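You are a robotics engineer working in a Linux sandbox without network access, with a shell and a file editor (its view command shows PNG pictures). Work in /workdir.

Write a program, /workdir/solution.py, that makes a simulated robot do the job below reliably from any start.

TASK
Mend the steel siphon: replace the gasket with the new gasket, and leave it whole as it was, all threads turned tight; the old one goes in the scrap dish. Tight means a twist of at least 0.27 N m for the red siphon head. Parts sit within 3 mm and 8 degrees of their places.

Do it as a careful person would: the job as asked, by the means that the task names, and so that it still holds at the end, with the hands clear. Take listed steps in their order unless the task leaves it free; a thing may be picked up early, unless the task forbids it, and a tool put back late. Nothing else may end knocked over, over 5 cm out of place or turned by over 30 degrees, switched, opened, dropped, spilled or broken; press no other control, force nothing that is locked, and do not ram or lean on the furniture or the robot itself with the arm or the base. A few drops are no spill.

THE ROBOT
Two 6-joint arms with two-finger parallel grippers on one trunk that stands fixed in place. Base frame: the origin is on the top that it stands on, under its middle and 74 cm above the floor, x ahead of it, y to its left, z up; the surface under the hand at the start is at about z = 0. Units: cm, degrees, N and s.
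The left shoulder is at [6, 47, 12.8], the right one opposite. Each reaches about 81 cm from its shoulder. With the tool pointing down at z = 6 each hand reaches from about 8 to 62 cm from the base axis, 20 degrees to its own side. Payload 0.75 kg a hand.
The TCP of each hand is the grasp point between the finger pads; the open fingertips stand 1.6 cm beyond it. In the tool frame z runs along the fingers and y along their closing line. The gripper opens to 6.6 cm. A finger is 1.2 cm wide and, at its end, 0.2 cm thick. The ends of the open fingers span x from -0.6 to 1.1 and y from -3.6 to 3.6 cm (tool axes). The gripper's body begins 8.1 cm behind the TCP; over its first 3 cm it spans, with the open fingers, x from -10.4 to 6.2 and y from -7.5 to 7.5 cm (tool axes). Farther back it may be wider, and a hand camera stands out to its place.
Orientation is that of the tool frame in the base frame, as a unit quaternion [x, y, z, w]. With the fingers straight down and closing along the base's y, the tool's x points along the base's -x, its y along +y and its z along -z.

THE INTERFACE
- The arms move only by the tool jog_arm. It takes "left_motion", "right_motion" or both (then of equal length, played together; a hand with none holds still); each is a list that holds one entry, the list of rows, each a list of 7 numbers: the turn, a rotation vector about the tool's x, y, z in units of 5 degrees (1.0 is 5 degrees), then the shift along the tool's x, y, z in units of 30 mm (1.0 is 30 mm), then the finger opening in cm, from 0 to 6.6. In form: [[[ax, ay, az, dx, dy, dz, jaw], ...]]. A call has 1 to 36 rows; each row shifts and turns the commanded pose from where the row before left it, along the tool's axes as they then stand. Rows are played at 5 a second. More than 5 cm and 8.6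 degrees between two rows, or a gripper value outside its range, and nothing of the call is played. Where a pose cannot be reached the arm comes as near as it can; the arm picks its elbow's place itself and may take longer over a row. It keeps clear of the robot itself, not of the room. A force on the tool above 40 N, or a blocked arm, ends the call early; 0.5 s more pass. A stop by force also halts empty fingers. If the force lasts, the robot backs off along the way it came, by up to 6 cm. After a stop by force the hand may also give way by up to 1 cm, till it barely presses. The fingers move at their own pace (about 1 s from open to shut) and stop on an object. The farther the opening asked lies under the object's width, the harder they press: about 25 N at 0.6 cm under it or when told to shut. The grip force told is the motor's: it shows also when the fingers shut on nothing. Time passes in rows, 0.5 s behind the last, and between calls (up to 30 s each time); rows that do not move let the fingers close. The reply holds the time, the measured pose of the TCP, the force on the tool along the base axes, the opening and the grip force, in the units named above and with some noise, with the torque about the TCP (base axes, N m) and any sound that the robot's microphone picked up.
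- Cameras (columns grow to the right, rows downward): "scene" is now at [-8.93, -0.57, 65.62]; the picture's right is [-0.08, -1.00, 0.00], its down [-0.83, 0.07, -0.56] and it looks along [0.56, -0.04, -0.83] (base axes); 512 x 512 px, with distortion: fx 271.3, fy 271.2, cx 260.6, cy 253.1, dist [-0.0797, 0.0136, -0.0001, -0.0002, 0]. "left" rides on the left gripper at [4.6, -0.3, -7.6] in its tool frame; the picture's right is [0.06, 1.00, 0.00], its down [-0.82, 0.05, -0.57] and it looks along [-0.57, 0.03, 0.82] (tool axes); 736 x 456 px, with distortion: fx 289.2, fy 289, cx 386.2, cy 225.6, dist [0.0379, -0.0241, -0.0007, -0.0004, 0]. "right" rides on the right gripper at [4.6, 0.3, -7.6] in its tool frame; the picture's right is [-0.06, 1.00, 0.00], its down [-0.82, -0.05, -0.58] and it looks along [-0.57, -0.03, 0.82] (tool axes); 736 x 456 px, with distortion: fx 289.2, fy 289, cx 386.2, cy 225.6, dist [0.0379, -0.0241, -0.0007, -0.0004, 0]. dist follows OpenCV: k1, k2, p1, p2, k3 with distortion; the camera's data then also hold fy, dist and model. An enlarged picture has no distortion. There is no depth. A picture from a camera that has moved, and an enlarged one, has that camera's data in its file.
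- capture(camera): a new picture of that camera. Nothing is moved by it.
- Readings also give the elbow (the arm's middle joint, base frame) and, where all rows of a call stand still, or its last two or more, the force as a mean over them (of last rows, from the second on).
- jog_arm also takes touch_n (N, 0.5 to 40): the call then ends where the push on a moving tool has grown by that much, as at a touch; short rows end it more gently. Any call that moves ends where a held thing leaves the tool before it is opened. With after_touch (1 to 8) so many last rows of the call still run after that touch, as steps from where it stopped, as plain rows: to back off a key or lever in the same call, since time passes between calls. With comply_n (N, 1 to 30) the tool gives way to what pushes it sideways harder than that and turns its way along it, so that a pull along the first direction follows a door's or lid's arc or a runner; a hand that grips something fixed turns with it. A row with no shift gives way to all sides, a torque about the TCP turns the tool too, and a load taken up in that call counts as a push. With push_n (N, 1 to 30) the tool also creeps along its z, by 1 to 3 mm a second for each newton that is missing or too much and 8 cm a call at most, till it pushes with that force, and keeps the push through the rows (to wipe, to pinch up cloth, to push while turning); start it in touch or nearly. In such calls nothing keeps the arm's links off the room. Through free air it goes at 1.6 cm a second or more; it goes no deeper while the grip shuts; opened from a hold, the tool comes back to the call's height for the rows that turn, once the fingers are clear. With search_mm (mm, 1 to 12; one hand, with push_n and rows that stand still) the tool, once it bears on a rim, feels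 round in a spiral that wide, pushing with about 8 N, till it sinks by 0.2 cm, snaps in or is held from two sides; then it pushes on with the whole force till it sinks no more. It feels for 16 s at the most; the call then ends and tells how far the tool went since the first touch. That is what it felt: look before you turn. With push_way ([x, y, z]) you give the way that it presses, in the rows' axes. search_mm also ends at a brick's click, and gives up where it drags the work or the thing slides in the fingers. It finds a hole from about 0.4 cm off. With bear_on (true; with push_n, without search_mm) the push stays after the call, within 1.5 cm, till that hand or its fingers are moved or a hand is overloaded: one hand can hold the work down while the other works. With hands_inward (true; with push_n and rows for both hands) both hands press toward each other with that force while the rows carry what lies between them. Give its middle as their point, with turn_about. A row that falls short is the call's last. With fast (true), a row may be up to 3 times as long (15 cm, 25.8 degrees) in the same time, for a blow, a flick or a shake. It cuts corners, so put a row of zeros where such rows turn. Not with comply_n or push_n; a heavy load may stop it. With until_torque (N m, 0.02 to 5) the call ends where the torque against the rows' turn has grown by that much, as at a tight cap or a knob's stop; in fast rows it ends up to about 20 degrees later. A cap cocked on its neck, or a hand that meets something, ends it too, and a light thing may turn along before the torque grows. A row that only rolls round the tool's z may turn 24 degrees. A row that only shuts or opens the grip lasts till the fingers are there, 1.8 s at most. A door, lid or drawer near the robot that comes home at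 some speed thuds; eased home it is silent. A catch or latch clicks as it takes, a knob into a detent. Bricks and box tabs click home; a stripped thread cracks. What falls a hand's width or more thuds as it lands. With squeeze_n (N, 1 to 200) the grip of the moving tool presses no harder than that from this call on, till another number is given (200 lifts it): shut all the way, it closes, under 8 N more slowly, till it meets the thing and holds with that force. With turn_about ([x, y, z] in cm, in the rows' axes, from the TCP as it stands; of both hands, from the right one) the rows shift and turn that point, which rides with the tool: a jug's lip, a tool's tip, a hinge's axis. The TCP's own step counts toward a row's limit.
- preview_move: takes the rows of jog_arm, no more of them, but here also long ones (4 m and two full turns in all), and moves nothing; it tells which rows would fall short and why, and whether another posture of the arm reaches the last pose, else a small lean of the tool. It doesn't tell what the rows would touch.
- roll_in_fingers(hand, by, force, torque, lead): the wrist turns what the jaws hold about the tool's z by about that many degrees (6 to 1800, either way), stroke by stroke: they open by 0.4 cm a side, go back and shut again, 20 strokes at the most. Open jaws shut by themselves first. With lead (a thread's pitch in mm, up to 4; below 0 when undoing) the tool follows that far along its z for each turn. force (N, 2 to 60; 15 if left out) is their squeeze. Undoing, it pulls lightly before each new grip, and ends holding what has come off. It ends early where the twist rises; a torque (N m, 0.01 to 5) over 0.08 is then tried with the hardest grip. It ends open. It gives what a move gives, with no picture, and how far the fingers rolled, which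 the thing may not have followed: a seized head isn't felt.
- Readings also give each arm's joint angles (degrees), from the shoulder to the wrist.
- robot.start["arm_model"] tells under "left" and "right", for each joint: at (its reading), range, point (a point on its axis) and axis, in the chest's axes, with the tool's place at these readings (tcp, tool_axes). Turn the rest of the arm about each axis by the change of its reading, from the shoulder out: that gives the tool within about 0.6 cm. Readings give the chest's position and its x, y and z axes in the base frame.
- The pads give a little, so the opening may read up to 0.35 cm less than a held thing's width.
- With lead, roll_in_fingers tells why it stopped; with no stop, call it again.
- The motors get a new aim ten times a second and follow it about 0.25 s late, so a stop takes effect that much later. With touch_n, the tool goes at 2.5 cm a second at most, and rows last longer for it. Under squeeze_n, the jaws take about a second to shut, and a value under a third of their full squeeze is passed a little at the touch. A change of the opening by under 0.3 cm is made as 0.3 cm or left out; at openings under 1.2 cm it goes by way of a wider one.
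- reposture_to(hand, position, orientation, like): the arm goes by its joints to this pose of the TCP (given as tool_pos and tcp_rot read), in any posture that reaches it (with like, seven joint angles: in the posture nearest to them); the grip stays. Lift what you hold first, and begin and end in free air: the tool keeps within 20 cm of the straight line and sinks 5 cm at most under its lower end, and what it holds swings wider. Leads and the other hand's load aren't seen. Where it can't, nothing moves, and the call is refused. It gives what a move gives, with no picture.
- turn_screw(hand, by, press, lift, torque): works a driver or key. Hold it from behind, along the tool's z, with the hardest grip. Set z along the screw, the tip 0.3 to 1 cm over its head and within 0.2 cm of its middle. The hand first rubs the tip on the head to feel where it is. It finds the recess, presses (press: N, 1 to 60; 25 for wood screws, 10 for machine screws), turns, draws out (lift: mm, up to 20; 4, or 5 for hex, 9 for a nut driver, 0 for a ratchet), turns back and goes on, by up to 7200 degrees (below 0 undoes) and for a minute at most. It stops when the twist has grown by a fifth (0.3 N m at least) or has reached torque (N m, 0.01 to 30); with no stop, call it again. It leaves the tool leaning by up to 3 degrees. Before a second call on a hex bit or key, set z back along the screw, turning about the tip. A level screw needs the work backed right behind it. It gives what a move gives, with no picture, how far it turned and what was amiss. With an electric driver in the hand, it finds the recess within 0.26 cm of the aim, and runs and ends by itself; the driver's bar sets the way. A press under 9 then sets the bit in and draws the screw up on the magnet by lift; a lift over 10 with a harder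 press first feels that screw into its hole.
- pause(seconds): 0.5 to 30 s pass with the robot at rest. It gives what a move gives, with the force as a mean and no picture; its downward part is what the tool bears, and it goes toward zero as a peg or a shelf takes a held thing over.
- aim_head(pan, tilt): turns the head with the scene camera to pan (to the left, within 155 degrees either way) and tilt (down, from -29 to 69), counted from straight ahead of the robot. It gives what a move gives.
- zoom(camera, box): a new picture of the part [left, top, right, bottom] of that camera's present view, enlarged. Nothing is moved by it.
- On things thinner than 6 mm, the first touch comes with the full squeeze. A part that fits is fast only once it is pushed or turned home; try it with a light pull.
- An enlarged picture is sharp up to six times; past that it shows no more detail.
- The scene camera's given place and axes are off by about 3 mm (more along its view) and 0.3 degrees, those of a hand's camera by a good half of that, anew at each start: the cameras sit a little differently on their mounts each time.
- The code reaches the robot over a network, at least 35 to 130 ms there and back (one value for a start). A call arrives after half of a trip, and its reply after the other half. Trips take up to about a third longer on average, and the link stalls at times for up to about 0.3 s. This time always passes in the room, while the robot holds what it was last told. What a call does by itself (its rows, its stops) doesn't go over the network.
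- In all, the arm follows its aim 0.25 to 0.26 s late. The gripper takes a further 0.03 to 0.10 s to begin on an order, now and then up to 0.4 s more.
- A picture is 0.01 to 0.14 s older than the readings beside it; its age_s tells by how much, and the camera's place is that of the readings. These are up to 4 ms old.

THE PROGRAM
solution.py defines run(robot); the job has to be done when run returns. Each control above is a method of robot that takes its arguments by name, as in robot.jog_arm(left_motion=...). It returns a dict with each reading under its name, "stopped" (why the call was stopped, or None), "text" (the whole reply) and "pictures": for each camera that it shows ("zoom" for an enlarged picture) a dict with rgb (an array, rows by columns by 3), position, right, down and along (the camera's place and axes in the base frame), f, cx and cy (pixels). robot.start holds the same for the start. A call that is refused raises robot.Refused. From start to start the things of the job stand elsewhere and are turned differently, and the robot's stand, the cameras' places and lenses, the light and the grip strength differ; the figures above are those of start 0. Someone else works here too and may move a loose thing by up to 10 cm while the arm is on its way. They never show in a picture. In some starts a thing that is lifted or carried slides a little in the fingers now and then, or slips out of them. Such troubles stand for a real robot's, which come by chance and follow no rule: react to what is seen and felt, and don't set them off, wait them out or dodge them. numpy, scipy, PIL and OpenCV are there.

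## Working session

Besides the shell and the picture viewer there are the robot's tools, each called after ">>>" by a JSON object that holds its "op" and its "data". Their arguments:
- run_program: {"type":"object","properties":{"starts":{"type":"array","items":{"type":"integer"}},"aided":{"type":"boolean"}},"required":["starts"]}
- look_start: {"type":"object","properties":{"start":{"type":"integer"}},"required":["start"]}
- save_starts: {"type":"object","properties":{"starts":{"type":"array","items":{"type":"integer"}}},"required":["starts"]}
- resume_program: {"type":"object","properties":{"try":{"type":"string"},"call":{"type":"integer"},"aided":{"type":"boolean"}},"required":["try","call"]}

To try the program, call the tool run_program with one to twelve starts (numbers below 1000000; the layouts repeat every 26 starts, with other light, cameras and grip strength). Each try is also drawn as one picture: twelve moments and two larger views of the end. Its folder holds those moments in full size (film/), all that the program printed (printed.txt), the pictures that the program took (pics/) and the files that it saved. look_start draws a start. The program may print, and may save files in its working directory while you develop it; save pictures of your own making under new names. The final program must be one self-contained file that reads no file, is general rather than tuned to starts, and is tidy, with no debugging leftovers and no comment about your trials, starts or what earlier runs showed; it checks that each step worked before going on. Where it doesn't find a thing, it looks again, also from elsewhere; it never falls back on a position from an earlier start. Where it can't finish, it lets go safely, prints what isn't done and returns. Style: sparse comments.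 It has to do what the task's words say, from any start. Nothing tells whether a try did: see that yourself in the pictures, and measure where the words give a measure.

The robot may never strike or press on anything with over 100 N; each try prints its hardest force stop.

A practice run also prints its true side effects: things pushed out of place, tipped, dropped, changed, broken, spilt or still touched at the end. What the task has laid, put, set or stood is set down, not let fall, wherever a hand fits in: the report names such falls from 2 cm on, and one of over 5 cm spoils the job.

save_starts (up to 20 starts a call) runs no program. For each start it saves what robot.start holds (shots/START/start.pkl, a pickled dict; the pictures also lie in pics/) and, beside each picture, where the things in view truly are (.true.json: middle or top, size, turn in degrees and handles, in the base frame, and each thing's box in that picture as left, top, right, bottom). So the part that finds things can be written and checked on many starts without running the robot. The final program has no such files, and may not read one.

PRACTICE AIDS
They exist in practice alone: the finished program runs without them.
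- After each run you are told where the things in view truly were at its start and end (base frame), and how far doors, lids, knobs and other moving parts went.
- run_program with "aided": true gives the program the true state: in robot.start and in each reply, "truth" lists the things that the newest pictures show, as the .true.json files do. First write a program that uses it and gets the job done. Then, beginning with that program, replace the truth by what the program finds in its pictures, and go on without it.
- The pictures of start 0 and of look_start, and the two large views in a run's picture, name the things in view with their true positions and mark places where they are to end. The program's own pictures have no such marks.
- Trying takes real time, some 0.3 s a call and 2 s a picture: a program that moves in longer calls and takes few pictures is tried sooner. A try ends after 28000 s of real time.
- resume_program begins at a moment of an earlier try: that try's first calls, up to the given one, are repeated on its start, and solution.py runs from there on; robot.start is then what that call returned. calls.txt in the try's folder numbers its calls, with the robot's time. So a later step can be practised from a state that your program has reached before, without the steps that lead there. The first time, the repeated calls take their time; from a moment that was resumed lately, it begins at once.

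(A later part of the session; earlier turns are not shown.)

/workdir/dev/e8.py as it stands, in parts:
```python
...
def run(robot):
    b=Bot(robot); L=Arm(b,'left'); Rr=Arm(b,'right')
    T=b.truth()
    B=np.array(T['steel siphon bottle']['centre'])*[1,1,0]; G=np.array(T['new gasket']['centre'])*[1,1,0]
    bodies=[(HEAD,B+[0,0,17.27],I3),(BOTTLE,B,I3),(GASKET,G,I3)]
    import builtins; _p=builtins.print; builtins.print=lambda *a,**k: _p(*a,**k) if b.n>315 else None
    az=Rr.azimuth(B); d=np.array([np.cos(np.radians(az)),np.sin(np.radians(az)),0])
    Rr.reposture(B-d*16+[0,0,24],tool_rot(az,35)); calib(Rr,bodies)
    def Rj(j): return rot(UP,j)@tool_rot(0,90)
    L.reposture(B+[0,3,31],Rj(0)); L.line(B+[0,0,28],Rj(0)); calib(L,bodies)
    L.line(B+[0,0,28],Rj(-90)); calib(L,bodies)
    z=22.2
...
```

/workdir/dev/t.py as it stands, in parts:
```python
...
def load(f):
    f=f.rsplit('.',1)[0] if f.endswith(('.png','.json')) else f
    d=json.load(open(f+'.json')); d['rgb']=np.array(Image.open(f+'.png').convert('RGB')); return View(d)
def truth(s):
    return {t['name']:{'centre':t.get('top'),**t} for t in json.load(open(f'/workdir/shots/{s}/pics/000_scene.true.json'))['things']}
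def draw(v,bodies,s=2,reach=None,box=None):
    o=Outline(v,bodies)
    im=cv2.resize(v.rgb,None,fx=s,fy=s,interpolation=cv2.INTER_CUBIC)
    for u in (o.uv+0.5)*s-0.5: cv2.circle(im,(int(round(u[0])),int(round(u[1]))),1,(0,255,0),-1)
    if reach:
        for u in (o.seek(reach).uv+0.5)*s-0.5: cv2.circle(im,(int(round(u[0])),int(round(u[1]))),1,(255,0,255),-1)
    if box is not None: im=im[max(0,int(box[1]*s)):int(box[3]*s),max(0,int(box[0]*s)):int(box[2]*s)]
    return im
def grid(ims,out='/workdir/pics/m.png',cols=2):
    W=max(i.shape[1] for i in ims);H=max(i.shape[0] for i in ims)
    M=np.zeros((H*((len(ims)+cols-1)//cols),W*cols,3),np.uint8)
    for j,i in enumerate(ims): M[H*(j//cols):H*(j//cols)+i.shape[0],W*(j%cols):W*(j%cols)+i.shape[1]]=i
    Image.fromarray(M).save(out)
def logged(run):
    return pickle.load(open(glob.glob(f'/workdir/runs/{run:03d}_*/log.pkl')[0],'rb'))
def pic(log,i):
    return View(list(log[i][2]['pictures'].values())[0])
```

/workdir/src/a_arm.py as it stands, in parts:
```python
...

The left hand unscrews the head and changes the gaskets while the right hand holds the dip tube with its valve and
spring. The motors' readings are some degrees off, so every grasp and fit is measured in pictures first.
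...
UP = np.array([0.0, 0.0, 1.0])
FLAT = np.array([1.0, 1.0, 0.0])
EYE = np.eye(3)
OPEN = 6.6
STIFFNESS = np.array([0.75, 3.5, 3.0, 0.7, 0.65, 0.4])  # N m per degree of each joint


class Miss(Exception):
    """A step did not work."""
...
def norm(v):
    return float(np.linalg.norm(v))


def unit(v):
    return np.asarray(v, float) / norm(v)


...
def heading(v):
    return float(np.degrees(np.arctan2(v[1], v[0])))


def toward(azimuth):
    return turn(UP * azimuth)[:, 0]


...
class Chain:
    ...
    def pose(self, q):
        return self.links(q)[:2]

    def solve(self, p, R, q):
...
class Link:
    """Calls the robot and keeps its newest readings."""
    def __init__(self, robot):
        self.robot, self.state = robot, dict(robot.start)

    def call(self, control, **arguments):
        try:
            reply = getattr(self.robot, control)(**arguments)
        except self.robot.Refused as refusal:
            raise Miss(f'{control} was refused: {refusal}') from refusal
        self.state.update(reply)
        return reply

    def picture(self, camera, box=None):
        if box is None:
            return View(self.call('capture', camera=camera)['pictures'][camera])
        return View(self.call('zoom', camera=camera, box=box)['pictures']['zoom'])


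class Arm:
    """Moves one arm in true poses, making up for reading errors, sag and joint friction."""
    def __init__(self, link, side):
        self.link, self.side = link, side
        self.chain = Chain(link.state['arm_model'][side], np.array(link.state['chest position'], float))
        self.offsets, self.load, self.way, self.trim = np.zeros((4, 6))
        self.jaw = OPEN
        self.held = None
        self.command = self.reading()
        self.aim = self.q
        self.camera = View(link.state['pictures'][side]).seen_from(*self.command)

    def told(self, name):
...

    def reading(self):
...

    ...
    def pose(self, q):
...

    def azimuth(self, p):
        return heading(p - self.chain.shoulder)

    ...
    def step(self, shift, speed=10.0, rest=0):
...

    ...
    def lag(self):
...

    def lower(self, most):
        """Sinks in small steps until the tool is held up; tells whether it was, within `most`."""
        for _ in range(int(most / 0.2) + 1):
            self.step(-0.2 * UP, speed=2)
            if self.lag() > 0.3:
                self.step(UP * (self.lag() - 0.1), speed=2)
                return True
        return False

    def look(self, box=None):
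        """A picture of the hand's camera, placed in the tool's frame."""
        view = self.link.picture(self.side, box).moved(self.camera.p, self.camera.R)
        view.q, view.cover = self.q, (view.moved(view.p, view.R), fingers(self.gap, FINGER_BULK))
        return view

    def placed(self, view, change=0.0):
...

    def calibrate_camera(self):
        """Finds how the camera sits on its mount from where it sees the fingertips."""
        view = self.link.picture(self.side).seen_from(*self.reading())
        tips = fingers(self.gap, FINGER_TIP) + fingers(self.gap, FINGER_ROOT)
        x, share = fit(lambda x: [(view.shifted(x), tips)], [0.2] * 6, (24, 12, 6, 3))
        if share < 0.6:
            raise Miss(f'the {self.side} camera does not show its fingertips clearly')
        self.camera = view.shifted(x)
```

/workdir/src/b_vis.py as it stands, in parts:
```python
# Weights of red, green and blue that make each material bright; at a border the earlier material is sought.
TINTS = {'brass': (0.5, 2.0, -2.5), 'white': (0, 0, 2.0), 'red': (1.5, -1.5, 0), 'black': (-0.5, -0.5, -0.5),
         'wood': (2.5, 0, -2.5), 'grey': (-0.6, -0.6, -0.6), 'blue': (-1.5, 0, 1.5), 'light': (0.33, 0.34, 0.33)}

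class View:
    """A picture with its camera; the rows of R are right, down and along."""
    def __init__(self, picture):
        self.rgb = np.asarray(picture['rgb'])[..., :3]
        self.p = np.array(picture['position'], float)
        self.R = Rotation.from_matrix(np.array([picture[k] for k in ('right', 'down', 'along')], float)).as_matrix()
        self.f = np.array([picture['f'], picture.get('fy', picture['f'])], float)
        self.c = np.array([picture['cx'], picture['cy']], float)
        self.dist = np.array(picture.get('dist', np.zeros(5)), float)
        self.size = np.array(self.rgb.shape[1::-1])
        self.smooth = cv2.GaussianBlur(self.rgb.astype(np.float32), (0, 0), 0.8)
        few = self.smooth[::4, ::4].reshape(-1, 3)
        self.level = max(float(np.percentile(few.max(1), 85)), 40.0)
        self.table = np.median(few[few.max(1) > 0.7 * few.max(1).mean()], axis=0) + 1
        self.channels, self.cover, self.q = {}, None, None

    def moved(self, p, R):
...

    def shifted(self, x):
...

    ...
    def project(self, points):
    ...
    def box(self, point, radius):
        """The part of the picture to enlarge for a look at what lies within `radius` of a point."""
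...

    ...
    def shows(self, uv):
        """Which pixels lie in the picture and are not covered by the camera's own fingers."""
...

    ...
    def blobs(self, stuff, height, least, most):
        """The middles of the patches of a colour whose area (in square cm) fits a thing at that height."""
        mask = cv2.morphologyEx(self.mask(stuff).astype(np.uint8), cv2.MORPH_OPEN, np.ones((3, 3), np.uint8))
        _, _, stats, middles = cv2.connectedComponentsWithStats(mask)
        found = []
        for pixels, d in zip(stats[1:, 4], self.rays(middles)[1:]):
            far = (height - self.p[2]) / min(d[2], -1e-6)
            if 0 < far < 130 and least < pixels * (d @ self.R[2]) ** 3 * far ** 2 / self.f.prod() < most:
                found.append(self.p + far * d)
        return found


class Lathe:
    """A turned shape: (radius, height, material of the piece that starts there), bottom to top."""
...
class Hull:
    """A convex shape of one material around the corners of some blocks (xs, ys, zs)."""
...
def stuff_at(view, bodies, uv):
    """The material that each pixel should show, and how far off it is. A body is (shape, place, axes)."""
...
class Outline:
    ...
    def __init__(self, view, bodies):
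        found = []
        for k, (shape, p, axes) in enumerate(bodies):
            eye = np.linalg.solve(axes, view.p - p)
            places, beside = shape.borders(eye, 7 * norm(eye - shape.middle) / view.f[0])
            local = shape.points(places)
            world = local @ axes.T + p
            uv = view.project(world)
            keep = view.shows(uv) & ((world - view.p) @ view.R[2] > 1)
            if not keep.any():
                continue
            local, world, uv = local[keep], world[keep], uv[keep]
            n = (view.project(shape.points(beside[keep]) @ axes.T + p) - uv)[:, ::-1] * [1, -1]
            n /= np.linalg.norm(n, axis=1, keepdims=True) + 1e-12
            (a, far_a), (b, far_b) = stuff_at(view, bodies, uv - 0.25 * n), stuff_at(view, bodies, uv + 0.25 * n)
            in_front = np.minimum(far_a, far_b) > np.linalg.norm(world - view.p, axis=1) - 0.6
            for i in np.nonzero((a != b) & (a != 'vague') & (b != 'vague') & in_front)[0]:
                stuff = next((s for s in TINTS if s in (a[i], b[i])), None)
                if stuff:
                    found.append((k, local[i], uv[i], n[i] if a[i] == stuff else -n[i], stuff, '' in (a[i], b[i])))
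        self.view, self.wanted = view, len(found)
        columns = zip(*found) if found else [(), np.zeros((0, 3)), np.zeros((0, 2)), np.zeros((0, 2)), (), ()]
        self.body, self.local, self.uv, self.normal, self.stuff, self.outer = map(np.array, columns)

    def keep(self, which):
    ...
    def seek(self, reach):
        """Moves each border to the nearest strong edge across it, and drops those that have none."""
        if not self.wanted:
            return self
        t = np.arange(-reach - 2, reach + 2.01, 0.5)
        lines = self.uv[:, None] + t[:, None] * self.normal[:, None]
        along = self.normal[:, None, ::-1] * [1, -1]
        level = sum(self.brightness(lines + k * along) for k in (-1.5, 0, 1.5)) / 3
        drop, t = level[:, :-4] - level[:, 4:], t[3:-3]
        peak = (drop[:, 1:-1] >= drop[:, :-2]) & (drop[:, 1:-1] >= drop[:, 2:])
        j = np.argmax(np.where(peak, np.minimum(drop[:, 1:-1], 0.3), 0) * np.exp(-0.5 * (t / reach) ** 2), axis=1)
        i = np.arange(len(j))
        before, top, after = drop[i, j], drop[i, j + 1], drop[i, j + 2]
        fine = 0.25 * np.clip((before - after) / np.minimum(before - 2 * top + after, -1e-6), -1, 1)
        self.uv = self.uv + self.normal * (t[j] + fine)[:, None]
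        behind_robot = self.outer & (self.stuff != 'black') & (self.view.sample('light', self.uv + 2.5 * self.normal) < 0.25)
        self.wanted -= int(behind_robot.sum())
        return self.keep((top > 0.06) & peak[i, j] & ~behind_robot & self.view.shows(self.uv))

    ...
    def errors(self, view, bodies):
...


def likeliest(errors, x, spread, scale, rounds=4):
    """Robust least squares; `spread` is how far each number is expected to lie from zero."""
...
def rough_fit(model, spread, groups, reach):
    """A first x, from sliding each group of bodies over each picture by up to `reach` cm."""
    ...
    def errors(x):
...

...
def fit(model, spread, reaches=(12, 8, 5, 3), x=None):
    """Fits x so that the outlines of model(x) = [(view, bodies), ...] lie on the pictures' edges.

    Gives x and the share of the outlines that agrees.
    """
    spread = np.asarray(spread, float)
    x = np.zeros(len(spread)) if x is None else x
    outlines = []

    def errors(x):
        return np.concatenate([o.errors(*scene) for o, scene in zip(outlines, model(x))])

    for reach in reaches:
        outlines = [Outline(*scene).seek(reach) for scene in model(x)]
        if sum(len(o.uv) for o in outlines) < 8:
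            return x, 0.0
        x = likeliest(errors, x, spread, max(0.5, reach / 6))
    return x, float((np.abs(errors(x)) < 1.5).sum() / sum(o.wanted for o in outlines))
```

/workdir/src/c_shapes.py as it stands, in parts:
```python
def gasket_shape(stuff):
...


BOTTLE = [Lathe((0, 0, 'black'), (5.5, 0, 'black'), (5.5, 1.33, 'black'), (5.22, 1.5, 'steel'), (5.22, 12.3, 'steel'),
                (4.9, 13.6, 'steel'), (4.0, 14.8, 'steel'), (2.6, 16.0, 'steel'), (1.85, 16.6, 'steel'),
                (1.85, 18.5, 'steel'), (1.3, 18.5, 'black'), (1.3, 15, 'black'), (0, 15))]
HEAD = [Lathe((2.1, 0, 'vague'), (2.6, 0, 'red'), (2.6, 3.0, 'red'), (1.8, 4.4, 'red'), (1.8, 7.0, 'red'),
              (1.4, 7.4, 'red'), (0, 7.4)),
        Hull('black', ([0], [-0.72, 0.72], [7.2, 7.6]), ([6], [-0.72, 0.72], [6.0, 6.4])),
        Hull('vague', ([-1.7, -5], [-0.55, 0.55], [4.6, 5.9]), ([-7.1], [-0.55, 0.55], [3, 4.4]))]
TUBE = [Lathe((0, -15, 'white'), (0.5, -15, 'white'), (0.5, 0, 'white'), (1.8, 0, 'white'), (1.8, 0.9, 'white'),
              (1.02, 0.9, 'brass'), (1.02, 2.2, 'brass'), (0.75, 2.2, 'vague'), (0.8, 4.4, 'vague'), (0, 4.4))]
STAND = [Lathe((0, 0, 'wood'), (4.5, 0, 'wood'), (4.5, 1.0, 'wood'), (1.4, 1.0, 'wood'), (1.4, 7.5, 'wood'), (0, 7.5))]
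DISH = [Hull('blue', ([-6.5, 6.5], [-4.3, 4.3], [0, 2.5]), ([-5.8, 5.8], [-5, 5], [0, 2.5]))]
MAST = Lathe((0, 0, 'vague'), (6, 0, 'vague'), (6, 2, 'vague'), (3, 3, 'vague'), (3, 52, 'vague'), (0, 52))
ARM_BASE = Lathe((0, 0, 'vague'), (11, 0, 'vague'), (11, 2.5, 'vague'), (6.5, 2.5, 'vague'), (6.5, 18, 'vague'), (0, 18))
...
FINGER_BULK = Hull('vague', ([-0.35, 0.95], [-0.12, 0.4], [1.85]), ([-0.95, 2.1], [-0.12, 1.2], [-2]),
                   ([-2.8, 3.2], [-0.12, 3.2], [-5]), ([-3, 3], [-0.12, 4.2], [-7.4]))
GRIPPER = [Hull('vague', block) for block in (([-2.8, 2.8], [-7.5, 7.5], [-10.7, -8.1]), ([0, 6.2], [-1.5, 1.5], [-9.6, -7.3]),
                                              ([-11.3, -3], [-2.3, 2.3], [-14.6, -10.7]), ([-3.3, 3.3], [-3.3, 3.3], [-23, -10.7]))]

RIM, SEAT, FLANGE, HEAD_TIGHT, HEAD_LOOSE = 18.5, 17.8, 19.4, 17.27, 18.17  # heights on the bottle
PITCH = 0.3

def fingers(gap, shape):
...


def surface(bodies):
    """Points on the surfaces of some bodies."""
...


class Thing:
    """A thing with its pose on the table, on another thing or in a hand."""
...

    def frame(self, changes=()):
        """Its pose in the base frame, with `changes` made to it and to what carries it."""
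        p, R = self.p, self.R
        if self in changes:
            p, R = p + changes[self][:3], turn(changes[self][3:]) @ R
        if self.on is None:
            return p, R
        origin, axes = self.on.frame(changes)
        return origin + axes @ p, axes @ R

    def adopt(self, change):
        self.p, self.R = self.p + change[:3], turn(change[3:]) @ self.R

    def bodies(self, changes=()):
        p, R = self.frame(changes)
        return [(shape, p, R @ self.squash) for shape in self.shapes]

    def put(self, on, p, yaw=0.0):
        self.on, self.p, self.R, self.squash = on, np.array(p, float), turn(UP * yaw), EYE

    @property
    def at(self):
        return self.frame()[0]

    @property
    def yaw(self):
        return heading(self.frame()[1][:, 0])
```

View /workdir/pics/m.png

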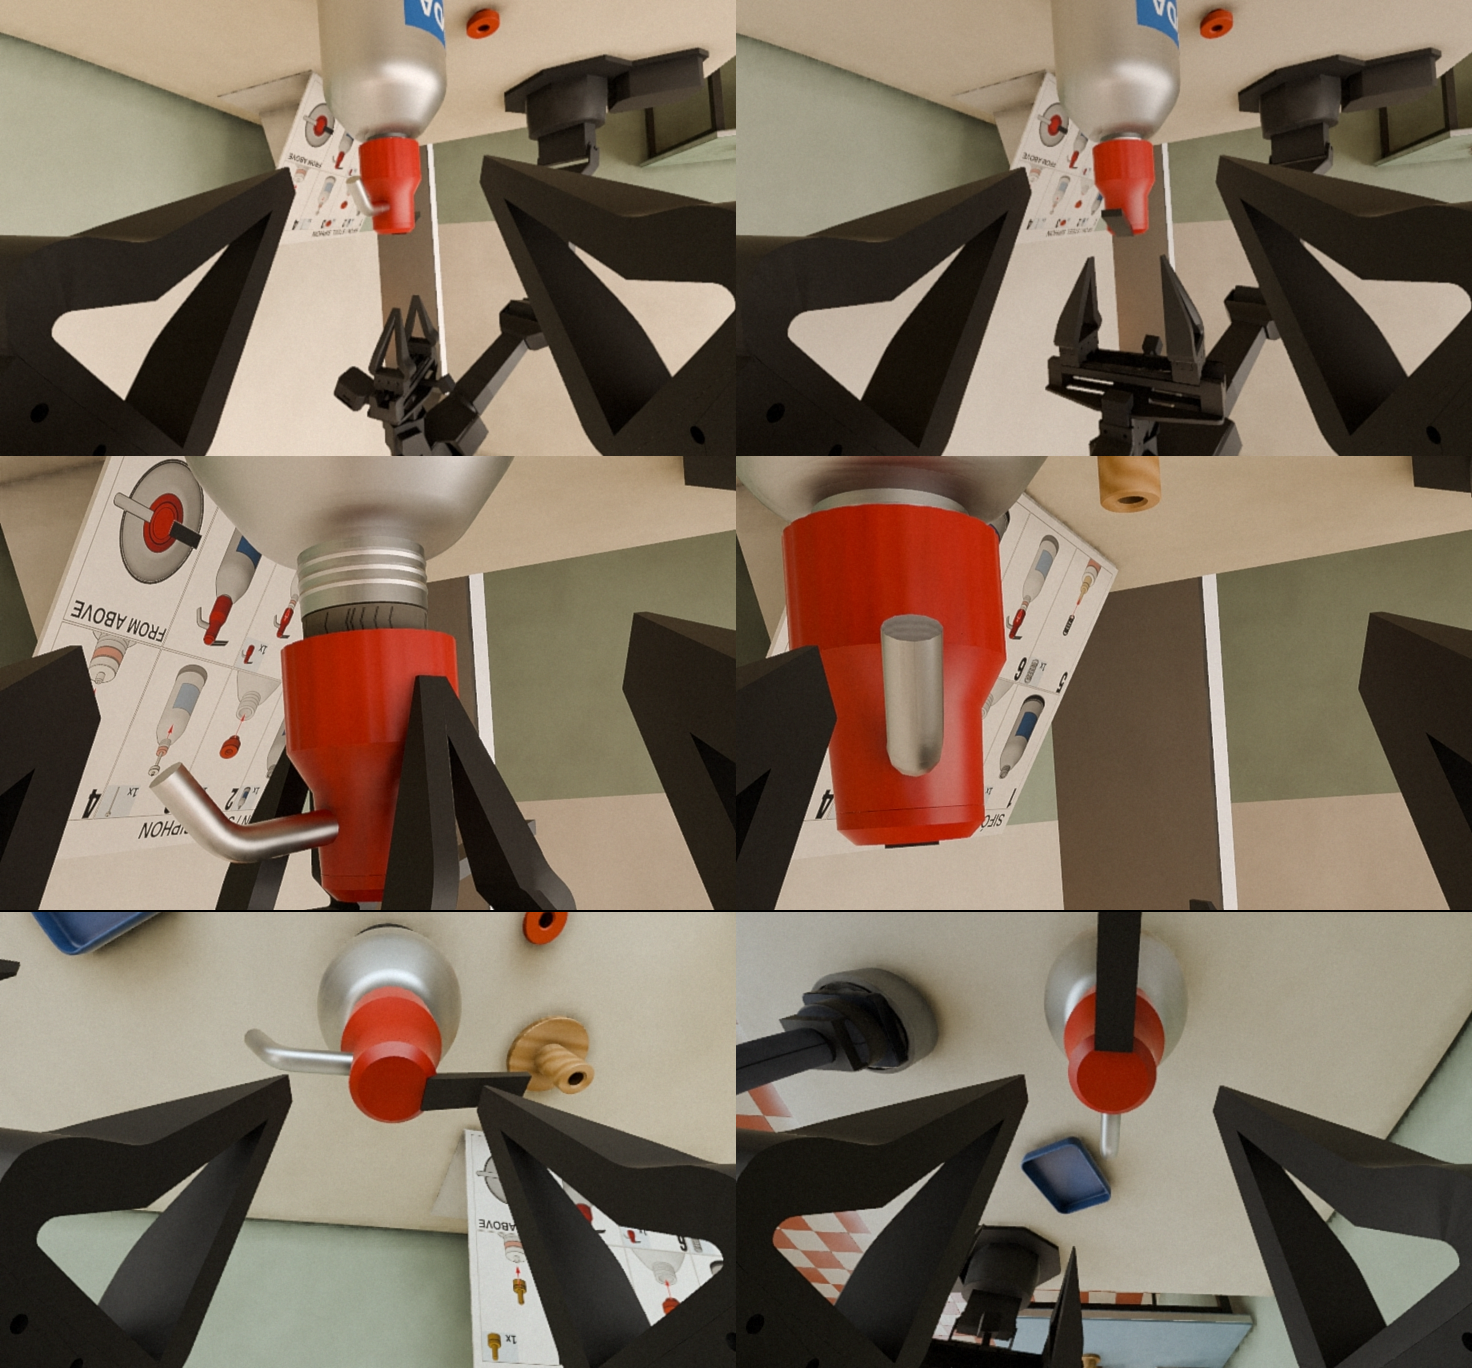

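```bash
cd /workdir && python3 - <<'E'
s=open('src/b_vis.py').read()
# per-body agreement, skip pure occluders
s=s.replace('''        for k, (shape, p, axes) in enumerate(bodies):
            eye = np.linalg.solve(axes, view.p - p)
''','''        for k, (shape, p, axes) in enumerate(bodies):
            if set(shape.stuff) == {'vague'}:
                continue
            eye = np.linalg.solve(axes, view.p - p)
''')
s=s.replace('''        self.view, self.wanted = view, len(found)
        columns = zip(*found) if found else [(), np.zeros((0, 3)), np.zeros((0, 2)), np.zeros((0, 2)), (), ()]
        self.body, self.local, self.uv, self.normal, self.stuff, self.outer = map(np.array, columns)
''','''        nothing = np.zeros(0, int), np.zeros((0, 3)), np.zeros((0, 2)), np.zeros((0, 2)), (), ()
        self.body, self.local, self.uv, self.normal, self.stuff, self.outer = map(np.array, zip(*found) if found else nothing)
        self.view, self.wanted = view, self.body
''')
s=s.replace('''        if not self.wanted:
            return self''','''        if not len(self.body):
            return self''')
s=s.replace("self.wanted -= int(behind_robot.sum())","self.wanted = self.body[~behind_robot]")
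s=s.replace('''    Gives x and the share of the outlines that agrees.
    """''','''    Gives x and, for each body, how many places of its outline agree and how many were looked for.
    """''')
s=s.replace('''        if sum(len(o.uv) for o in outlines) < 8:
            return x, 0.0
        x = likeliest(errors, x, spread, max(0.5, reach / 6))
    return x, float((np.abs(errors(x)) < 1.5).sum() / sum(o.wanted for o in outlines))''','''        x = likeliest(errors, x, spread, max(0.5, reach / 6))
    agreeing = np.concatenate([o.body for o in outlines])[np.abs(errors(x)) < 1.5]
    wanted, count = np.concatenate([o.wanted for o in outlines]), max(len(bodies) for _, bodies in model(x))
    return x, np.bincount(agreeing, minlength=count), np.bincount(wanted, minlength=count)''')
s=s.replace("self.channels, self.cover, self.q = {}, None, None","self.channels, self.arm, self.q, self.cover = {}, None, None, None")
s=s.replace("""TINTS = {'brass': (0.5, 2.0, -2.5), 'white': (0, 0, 2.0), 'red': (1.5, -1.5, 0), 'black': (-0.5, -0.5, -0.5),
         'wood'""","""TINTS = {'brass': (0.5, 2.0, -2.5), 'white': (0, 0, 2.0), 'red': (1.5, -1.5, 0), 'black': (-0.5, -0.5, -0.5),
         'hole': (-0.7, -0.7, -0.7), 'wood'""")
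s=s.replace('''        found = []
        for pixels, d in''','''        found = []
        for pixels, d in''')
s=s.replace('''        mask = cv2.morphologyEx(self.mask(stuff).astype(np.uint8), cv2.MORPH_OPEN, np.ones((3, 3), np.uint8))
''','''        mask = self.mask(stuff).astype(np.uint8)
        for operation in (cv2.MORPH_CLOSE, cv2.MORPH_OPEN):
            mask = cv2.morphologyEx(mask, operation, np.ones((3, 3), np.uint8))
''')
open('src/b_vis.py','w').write(s)

s=open('src/a_arm.py').read()
s=s.replace('''STIFFNESS = np.array([0.75, 3.5, 3.0, 0.7, 0.65, 0.4])  # N m per degree of each joint
''','''STIFFNESS = np.array([0.75, 3.5, 3.0, 0.7, 0.65, 0.4])  # N m per degree of each joint
MISREADING = np.array([0.6, 0.7, 0.8, 2.0, 2.0, 3.0])  # degrees that each joint's reading may be off
''')
s=s.replace('''        self.held = None
        self.command = self.reading()''','''        self.held, self.gauged_at = None, None
        self.command = self.reading()''')
s=s.replace('''    def azimuth(self, p):''','''    def frame(self, changes=()):
        return self.pose(self.q + (changes[self] if self in changes else 0))

    def adopt(self, change):
        self.offsets, self.gauged_at = self.offsets + change, self.q

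    def doubt(self):
        """How far the offsets may be off; that grows with the way from where they were last measured."""
        if self.gauged_at is None:
            return MISREADING
        return MISREADING * min(0.15 + np.abs(self.q - self.gauged_at)[:5].max() / 100, 0.6)

    def bodies(self, q, gap):
        """The gripper and the links as they stand at the true joint angles q."""
        p, R, points, _ = self.chain.links(q)
        hand = fingers(gap, FINGER_BULK) + [(block, np.zeros(3), EYE) for block in GRIPPER]
        links = []
        for start, end in ((points[1], points[2]), (points[2], points[4])):
            along, across = unit(end - start), unit(np.cross(end - start, UP + 1e-6))
            links.append((LINK, start, np.column_stack([across, np.cross(along, across), along])))
        return [(shape, p + R @ place, R @ axes) for shape, place, axes in hand] + links[::-1]

    def azimuth(self, p):''')
s=s.replace('''    @property
    def q(self):
        return self.chain.solve(*self.reading(), self.told('joint angles')[self.chain.live])

''','')
s=s.replace('''        self.command = self.reading()
        self.aim = self.q
''','''        self.read()
        self.command, self.aim = self.reading(), self.q
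''')
s=s.replace('''    @property
    def gap(self):''','''    def read(self):
        self.q = self.chain.solve(*self.reading(), self.told('joint angles')[self.chain.live])

    @property
    def gap(self):''')
s=s.replace('''        self.robot, self.state = robot, dict(robot.start)
''','''        self.robot, self.state = robot, dict(robot.start)
        self.arms = [Arm(self, side) for side in ('left', 'right')]
''')
s=s.replace('''        self.state.update(reply)
''','''        self.state.update(reply)
        for arm in self.arms:
            arm.read()
''')
s=s.replace('''        view.q, view.cover = self.q, (view.moved(view.p, view.R), fingers(self.gap, FINGER_BULK))''','''        view.arm, view.q, view.cover = self, self.q, (view.moved(view.p, view.R), fingers(self.gap, FINGER_BULK))''')
s=s.replace('''        x, share = fit(lambda x: [(view.shifted(x), tips)], [0.2] * 6, (24, 12, 6, 3))
        if share < 0.6:''','''        x, agreeing, wanted = fit(lambda x: [(view.shifted(x), tips)], [0.2] * 6, (24, 12, 6, 3))
        if agreeing.sum() < 0.6 * wanted.sum():''')
s=s.replace('''        for _ in range(int(most / 0.2) + 1):
            self.step(-0.2 * UP, speed=2)
            if self.lag() > 0.3:
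                self.step(UP * (self.lag() - 0.1), speed=2)
                return True''','''        least = np.inf
        for _ in range(int(most / 0.2) + 3):
            self.step(-0.2 * UP, speed=2)
            least = min(least, self.lag(), 0.15)
            if self.lag() > least + 0.35:
                self.step(UP * (self.lag() - 0.1), speed=2)
                return True''')
open('src/a_arm.py','w').write(s)

s=open('src/c_shapes.py').read()
s=s.replace('''
RIM, SEAT''','''LINK = Hull('vague', ([-3.2, 3.2], [-3.2, 3.2], [0, 32]))

RIM, SEAT''')
s=s.replace("([0], [-0.72, 0.72], [7.2, 7.6]), ([6]","([1.05], [-0.72, 0.72], [7.0, 7.45]), ([6]")
open('src/c_shapes.py','w').write(s)
E
cat > src/d_world.py <<'E'


LOOSE = (1.0, 1.0, 0, 0, 0, 15)  # how far a thing's place and turn may be off, in cm and degrees
STEADY = (0.3, 0.3, 0, 0, 0, 2)
TRAVEL_HEIGHT = 31.0


class World:
    """Knows where the things are, measures them in pictures and finds free ways between them."""

    def __init__(self, robot):
        self.link = Link(robot)
        self.left, self.right = self.arms = self.link.arms
        self.bottle = Thing('bottle', BOTTLE, ('blue', 0, 5, 50))
        self.head = Thing('head', HEAD, ('red', 4, 12, 50), range(0, 360, 30), width=5.1)
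        self.tube = Thing('dip tube', TUBE, width=3.5)
        self.old = Thing('old gasket', [gasket_shape('grey')], ('grey', 1.2, 4, 20), width=3.2)
        self.new = Thing('new gasket', [gasket_shape('red')], ('red', 1.2, 4, 20), width=3.2)
        self.stand = Thing('tube stand', STAND, ('wood', 2, 30, 120))
        self.dish = Thing('scrap dish', DISH, ('blue', 1.5, 70, 220), range(0, 180, 30))
        self.things = [self.bottle, self.head, self.tube, self.old, self.new, self.stand, self.dish]
        self.fixtures = [(MAST, np.zeros(3), EYE)] + [(ARM_BASE, arm.chain.points[0] * FLAT, EYE) for arm in self.arms]
        self.clutter = np.zeros((0, 3))
        self.scene = View(robot.start['pictures']['scene'])

    def known(self):
        return [thing for thing in self.things if thing.p is not None]

    def overview(self, point=None, radius=14):
        """A picture of the scene camera, enlarged around a point if one is given."""
        if point is not None:
            return self.link.picture('scene', self.scene.box(point, radius))
        self.scene = self.link.picture('scene')
        return self.scene

    def match(self, views, things, sought, spreads, reach):
        """Fits the poses in `spreads` to pictures; gives their changes and the worst agreement among the sought."""
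        owners = [thing for thing in things for _ in thing.shapes]
        robot = {arm: arm.bodies(arm.q + arm.offsets, arm.gap) for arm in self.arms}
        covers = [self.fixtures[:1] + [body for arm in self.arms if arm is not view.arm for body in robot[arm]] for view in views]

        def model(x):
            changes = dict(zip(spreads, x.reshape(-1, 6)))
            bodies = [body for thing in things for body in thing.bodies(changes)]
            return [(view.arm.placed(view, changes.get(view.arm, 0)) if view.arm else view.shifted(changes.get(view, np.zeros(6))),
                     bodies + cover) for view, cover in zip(views, covers)]

        spread = np.concatenate(list(spreads.values()), dtype=float)
        groups = [[k for k, owner in enumerate(owners) if owner is thing] for thing in sought]
        x = rough_fit(model, spread, groups, reach) if reach else None
        x, agreeing, wanted = fit(model, spread, x=x)
        return dict(zip(spreads, x.reshape(-1, 6))), min(agreeing[g].sum() / max(wanted[g].sum(), 14) for g in groups)

    def gauge(self, views, sought, reach=1.0, least=0.55):
        """Measures the sought things (thing: spread), and with them the arms' offsets."""
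        spreads = {thing: STEADY for thing in self.known() if thing.on is None}
        spreads.update({thing.on: thing.on.doubt() for thing in sought if thing.on in self.arms})
        for view in views:
            spreads[view.arm or view] = view.arm.doubt() if view.arm else (0.2,) * 6
        changes, agreement = self.match(views, self.known(), sought, {**spreads, **sought}, reach)
        if agreement < least:
            raise Miss(f'the {" and the ".join(thing.name for thing in sought)} did not show as expected')
        for owner, change in changes.items():
            if owner not in views:
                owner.adopt(change)

    def spot(self, thing, view):
        """Looks for a thing all over one picture."""
        before, best = (thing.on, thing.p, thing.R), (0.6, None, None)
        others = [other for other in self.known() if other is not thing]
        places = [thing.p] if thing.on else [p * FLAT for p in (view.arm.placed(view) if view.arm else view).blobs(*thing.patch)]
        for p in places:
            if thing.on is None and not self.plausible(p, [other for other in others if other.on is None]):
                continue
            for yaw in thing.yaws:
                thing.put(thing.on, p, yaw)
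                spread = (0, 0, 0, 0, 0, 15) if thing.on else LOOSE
                changes, agreement = self.match([view], [thing] + others, [thing], {thing: spread}, 0 if thing.on else 2.5)
                if agreement > best[0]:
                    thing.adopt(changes[thing])
                    best = agreement, thing.p, thing.R
        thing.on, thing.p, thing.R = before if best[1] is None else (thing.on, *best[1:])
        return best[1] is not None

    def plausible(self, p, others):
        near = min(norm((p - arm.chain.shoulder) * FLAT) for arm in self.arms) < 72
        return near and p[0] > -12 and all(norm(p - other.p) > 3.2 for other in others if other is not self.dish)

    def label_heading(self, view):
        """Which way the bottle's label faces."""
        angles = heading(view.p - self.bottle.p) + np.arange(-80, 81)
        points = [[self.bottle.p + 5.22 * toward(angle) + UP * z for z in np.arange(5, 10, 0.5)] for angle in angles]
        u, v = np.clip(view.project(points).round().astype(int), 0, view.size - 1).T
        blue = angles[view.mask('blue')[v, u].mean(0) > 0.3]
        if len(blue) < 30:
            raise Miss("the bottle's label did not show")
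        return (blue.min() + blue.max()) / 2

    def map_table(self, view):
        """Notes the places that are not bare table, and the known things do not account for."""
        cells = np.mgrid[-14:70:1.5, -60:60:1.5, 0:1].reshape(3, -1).T
        uv = view.project(cells)
        bodies = self.fixtures + [body for thing in self.known() for body in thing.bodies()]
        bodies += [body for arm in self.arms for body in arm.bodies(arm.q + arm.offsets, arm.gap)]
        covered = np.any([stuff_at(view, bodies, uv + 4 * np.array(d))[0] != '' for d in ((1, 1), (1, -1), (-1, 1), (-1, -1))], axis=0)
        u, v = np.clip(uv.round().astype(int), 0, view.size - 1).T
        colour = (view.smooth / view.table)[v, u]
        odd = (np.ptp(colour, axis=1) > 0.12 * colour.mean(1)) | ~view.shows(uv)
        self.clutter = cells[odd & ~covered & (colour.mean(1) > 0.4)]
        return cells, odd, covered, colour
E
cat > /tmp/t1.py <<'E'
exec(open('/workdir/dev/t.py').read())
class Rb: pass
ims=[]
for s in map(int,sys.argv[1:]):
    T=truth(s); r=Rb(); r.start=pickle.load(open(f'/workdir/shots/{s}/start.pkl','rb')); w=World(r); v=w.scene
    t0=time.time(); out=[]
    log=[]; m=w.match
    def mm(*a):
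        c,g=m(*a); log.append(round(g,2)); return c,g
    w.match=mm
    for th,n in ((w.bottle,'steel siphon bottle'),(w.head,None),(w.dish,'scrap dish'),(w.stand,'tube stand'),(w.new,'new gasket')):
        log.clear()
        if th is w.head: th.put(w.bottle,UP*HEAD_TIGHT)
        ok=w.spot(th,v)
        out.append((str((th.p-T[n]['centre'])[:2].round(1)) if n else str(round(th.yaw))) if ok else 'NO'); out.append(str(sorted(log)[::-1][:2]))
    print(s,' '.join(out).replace('np.float64',''),round(w.label_heading(v)),round(time.time()-t0,1))
E
python3 /tmp/t1.py $(seq 0 12) > /tmp/a & python3 /tmp/t1.py $(seq 13 25) > /tmp/b; wait; cat /tmp/a /tmp/b | sed 's/(//g;s/)//g'
```

```text
Traceback (most recent call last):
  File "/tmp/t1.py", line 14, in <module>
    ok=w.spot(th,v)
  File "/workdir/src/d_world.py", line 78, in spot
    changes, agreement = self.match([view], [thing] + others, [thing], {thing: spread}, 0 if thing.on else 2.5)
                         ~~~~~~~~~~^^^^^^^^^^^^^^^^^^^^^^^^^^^^^^^^^^^^^^^^^^^^^^^^^^^^^^^^^^^^^^^^^^^^^^^^^^^^
  File "/tmp/t1.py", line 9, in mm
    c,g=m(*a); log.append(round(g,2)); return c,g
        ~^^^^
  File "/workdir/src/d_world.py", line 51, in match
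    x, agreeing, wanted = fit(model, spread, x=x)
                          ~~~^^^^^^^^^^^^^^^^^^^^
  File "/workdir/src/b_vis.py", line 331, in fit
    outlines = [Outline(*scene).seek(reach) for scene in model(x)]
                                                         ~~~~~^^^
  File "/workdir/src/d_world.py", line 44, in model
    bodies = [body for thing in things for body in thing.bodies(changes)]
                                                   ~~~~~~~~~~~~^^^^^^^^^
  File "/workdir/src/c_shapes.py", line 65, in bodies
    p, R = self.frame(changes)
           ~~~~~~~~~~^^^^^^^^^
  File "/workdir/src/c_shapes.py", line 59, in frame
    return origin + axes @ p, axes @ R
           ~~~~~~~^~~~~~~~~~
TypeError: unsupported operand type(s) for +: 'NoneType' and 'float'
Traceback (most recent call last):
  File "/tmp/t1.py", line 14, in <module>
    ok=w.spot(th,v)
  File "/workdir/src/d_world.py", line 78, in spot
    changes, agreement = self.match([view], [thing] + others, [thing], {thing: spread}, 0 if thing.on else 2.5)
                         ~~~~~~~~~~^^^^^^^^^^^^^^^^^^^^^^^^^^^^^^^^^^^^^^^^^^^^^^^^^^^^^^^^^^^^^^^^^^^^^^^^^^^^
  File "/tmp/t1.py", line 9, in mm
    c,g=m(*a); log.append(round(g,2)); return c,g
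        ~^^^^
  File "/workdir/src/d_world.py", line 51, in match
    x, agreeing, wanted = fit(model, spread, x=x)
                          ~~~^^^^^^^^^^^^^^^^^^^^
  File "/workdir/src/b_vis.py", line 331, in fit
    outlines = [Outline(*scene).seek(reach) for scene in model(x)]
                                                         ~~~~~^^^
  File "/workdir/src/d_world.py", line 44, in model
    bodies = [body for thing in things for body in thing.bodies(changes)]
                                                   ~~~~~~~~~~~~^^^^^^^^^
  File "/workdir/src/c_shapes.py", line 65, in bodies
    p, R = self.frame(changes)
           ~~~~~~~~~~^^^^^^^^^
  File "/workdir/src/c_shapes.py", line 59, in frame
    return origin + axes @ p, axes @ R
           ~~~~~~~^~~~~~~~~~
TypeError: unsupported operand type(s) for +: 'NoneType' and 'float'
```

```bash
cd /workdir && cat > /tmp/t2.py <<'E'
exec(open('/workdir/dev/t.py').read())
class Rb: pass
ims=[]
for s in map(int,sys.argv[1:]):
    T=truth(s); r=Rb(); r.start=pickle.load(open(f'/workdir/shots/{s}/start.pkl','rb')); w=World(r); v=w.scene
    B=np.array(T['steel siphon bottle']['centre'])*FLAT
    print(s,[(p-B)[:2] for p in v.blobs('blue',0,3,80) if norm(p-B)<10])
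    w.bottle.put(None,B)
    c,g=w.match([v],[w.bottle],[w.bottle],{w.bottle:LOOSE},2.5); print(c[w.bottle],g); w.bottle.adopt(c[w.bottle])
    u=v.project(B+UP*5).astype(int)
    ims.append(draw(v,w.bottle.bodies(),5,3,box=[u[0]-35,u[1]-60,u[0]+35,u[1]+40]))
grid(ims,cols=4)
E
python3 /tmp/t2.py 0 13 6 9
```

```text
0 [array([-0.45,  0.38])]
[0. 0. 0. 0. 0. 0.] 0.0
13 [array([0.15, 0.84])]
[0.32 0.23 0.   0.   0.   0.04] 0.42857142857142855
6 [array([-0.93,  0.62])]
[ 0.42  0.4   0.    0.    0.   -0.05] 0.2857142857142857
9 [array([-0.47,  0.27])]
[-0.31 -0.25  0.    0.    0.    0.05] 0.4117647058823529
```

View /workdir/pics/m.png

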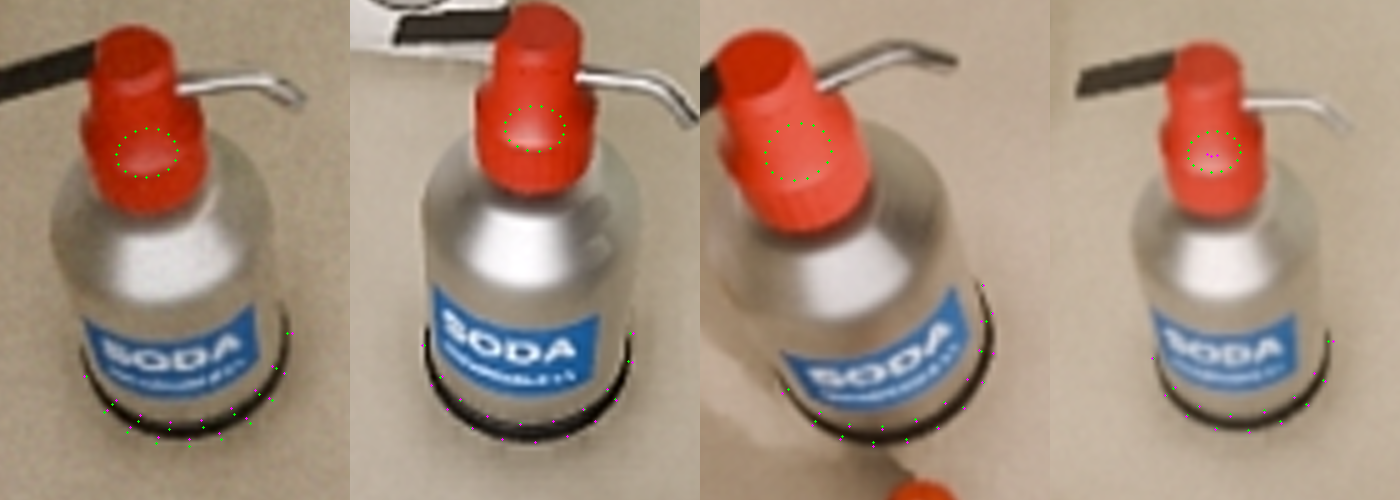

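```bash
cd /workdir && python3 - <<'E'
s=open('src/d_world.py').read()
s=s.replace("covers = [self.fixtures[:1] + [body for arm in self.arms if arm is not view.arm for body in robot[arm]] for view in views]","covers = [[body for arm in self.arms if arm is not view.arm for body in robot[arm]] for view in views]")
open('src/d_world.py','w').write(s)
s=open('src/c_shapes.py').read()
s=s.replace("MAST = Lathe((0, 0, 'vague'), (6, 0, 'vague'), (6, 2, 'vague'), (3, 3, 'vague'), (3, 52, 'vague'), (0, 52))","MAST = Lathe((0, 0, 'vague'), (5.7, 0, 'vague'), (5.7, 6, 'vague'), (3.8, 6, 'vague'), (3.8, 18, 'vague'), (0, 18))")
open('src/c_shapes.py','w').write(s)
E
cat >> dev/t.py <<'E'
class Replay:
    """a robot whose state can be set to a moment of a log"""
    Refused=KeyError
    def __init__(s,run): s.start,s.log=logged(run); s.i=0
    def capture(s,**k): return s.log[s.i][2]
    zoom=capture
def dots(im,v,P,s=1,col=(0,255,255)):
    P=P[(P-v.p)@v.R[2]>1]
    for u in (v.project(P)+0.5)*s-0.5:
        if abs(u).max()<5000: cv2.circle(im,(int(round(u[0])),int(round(u[1]))),1,col,-1)
    return im
E
cat > /tmp/t2.py <<'E'
exec(open('/workdir/dev/t.py').read())
r=Replay(25); w=World(r); L,R=w.arms
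r.i=4; L.calibrate_camera(); r.i=1; R.calibrate_camera()
w.head.put(w.bottle,UP*HEAD_TIGHT)
for th in (w.bottle,w.head,w.dish,w.stand,w.new): print(th.name,w.spot(th,w.scene),th.at,th.yaw)
m=w.match
def mm(*a):
    t=time.time(); c,g=m(*a); print(round(g,2),round(time.time()-t,1),{getattr(k,'name',getattr(k,'side','v')):v for k,v in c.items()}); return c,g
w.match=mm
r.i=1; v0=R.look(); w.gauge([v0],{w.head:(0,0,0.1,0,0,5)},3)
r.i=4; v1=L.look(); w.gauge([v1],{w.head:(0,0,0.1,0,0,5)},3)
r.i=6; v2=L.look(); w.gauge([v2],{w.head:(0,0,0.1,0,0,5)},1)
w.gauge([v1,v2],{w.head:(0,0,0.1,0,0,5)},0)
print(L.offsets,R.offsets)
bod=[b for t in w.known() for b in t.bodies()]
ims=[dots(draw(v.arm.placed(v),bod,1.5,3),v.arm.placed(v),surface(w.fixtures),1.5)[:420] for v in (v1,v2,v0)]
grid(ims,cols=1)
E
python3 /tmp/t2.py
```

```text
bottle True [25.96  5.02  0.  ] -6.415559442047659
head True [25.96  5.02 17.27] 90.27190277915537
scrap dish True [ 19.48 -22.58   0.  ] 117.01589128416185
tube stand True [31.18 25.21  0.  ] -0.8120738258283675
new gasket True [18.39 18.81  0.  ] 11.767680118571299
0.91 0.3 {'bottle': array([ 0.  ,  0.3 ,  0.  ,  0.  ,  0.  , -0.61]), 'new gasket': array([-0.03, -0.03,  0.  ,  0.  ,  0.  , -0.03]), 'tube stand': array([0., 0., 0., 0., 0., 0.]), 'scrap dish': array([0., 0., 0., 0., 0., 0.]), 'right': array([-0.48,  0.23,  0.18,  1.11,  0.8 ,  0.42]), 'head': array([ 0.  ,  0.  ,  0.05,  0.  ,  0.  , -3.79])}
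0.73 0.3 {'bottle': array([ 0.12, -0.41,  0.  ,  0.  ,  0.  ,  0.4 ]), 'new gasket': array([ 0.34,  0.3 ,  0.  ,  0.  ,  0.  , -0.  ]), 'tube stand': array([ 0.25, -0.06,  0.  ,  0.  ,  0.  ,  0.  ]), 'scrap dish': array([0., 0., 0., 0., 0., 0.]), 'left': array([ 1.03, -0.32,  0.8 , -0.29, -0.25,  3.29]), 'head': array([0.  , 0.  , 0.03, 0.  , 0.  , 2.22])}
0.46 0.3 {'bottle': array([-0.2 , -0.71,  0.  ,  0.  ,  0.  ,  0.24]), 'new gasket': array([0., 0., 0., 0., 0., 0.]), 'tube stand': array([0., 0., 0., 0., 0., 0.]), 'scrap dish': array([0., 0., 0., 0., 0., 0.]), 'left': array([-0.03, -0.11, -0.08,  0.04, -0.02, -0.02]), 'head': array([ 0.  ,  0.  , -0.1 ,  0.  ,  0.  ,  1.51])}Traceback (most recent call last):
  File "/tmp/t2.py", line 12, in <module>
    r.i=6; v2=L.look(); w.gauge([v2],{w.head:(0,0,0.1,0,0,5)},1)
                        ~~~~~~~^^^^^^^^^^^^^^^^^^^^^^^^^^^^^^^^^
  File "/workdir/src/d_world.py", line 62, in gauge
    raise Miss(f'the {" and the ".join(thing.name for thing in sought)} did not show as expected')
Miss: the head did not show as expected
```

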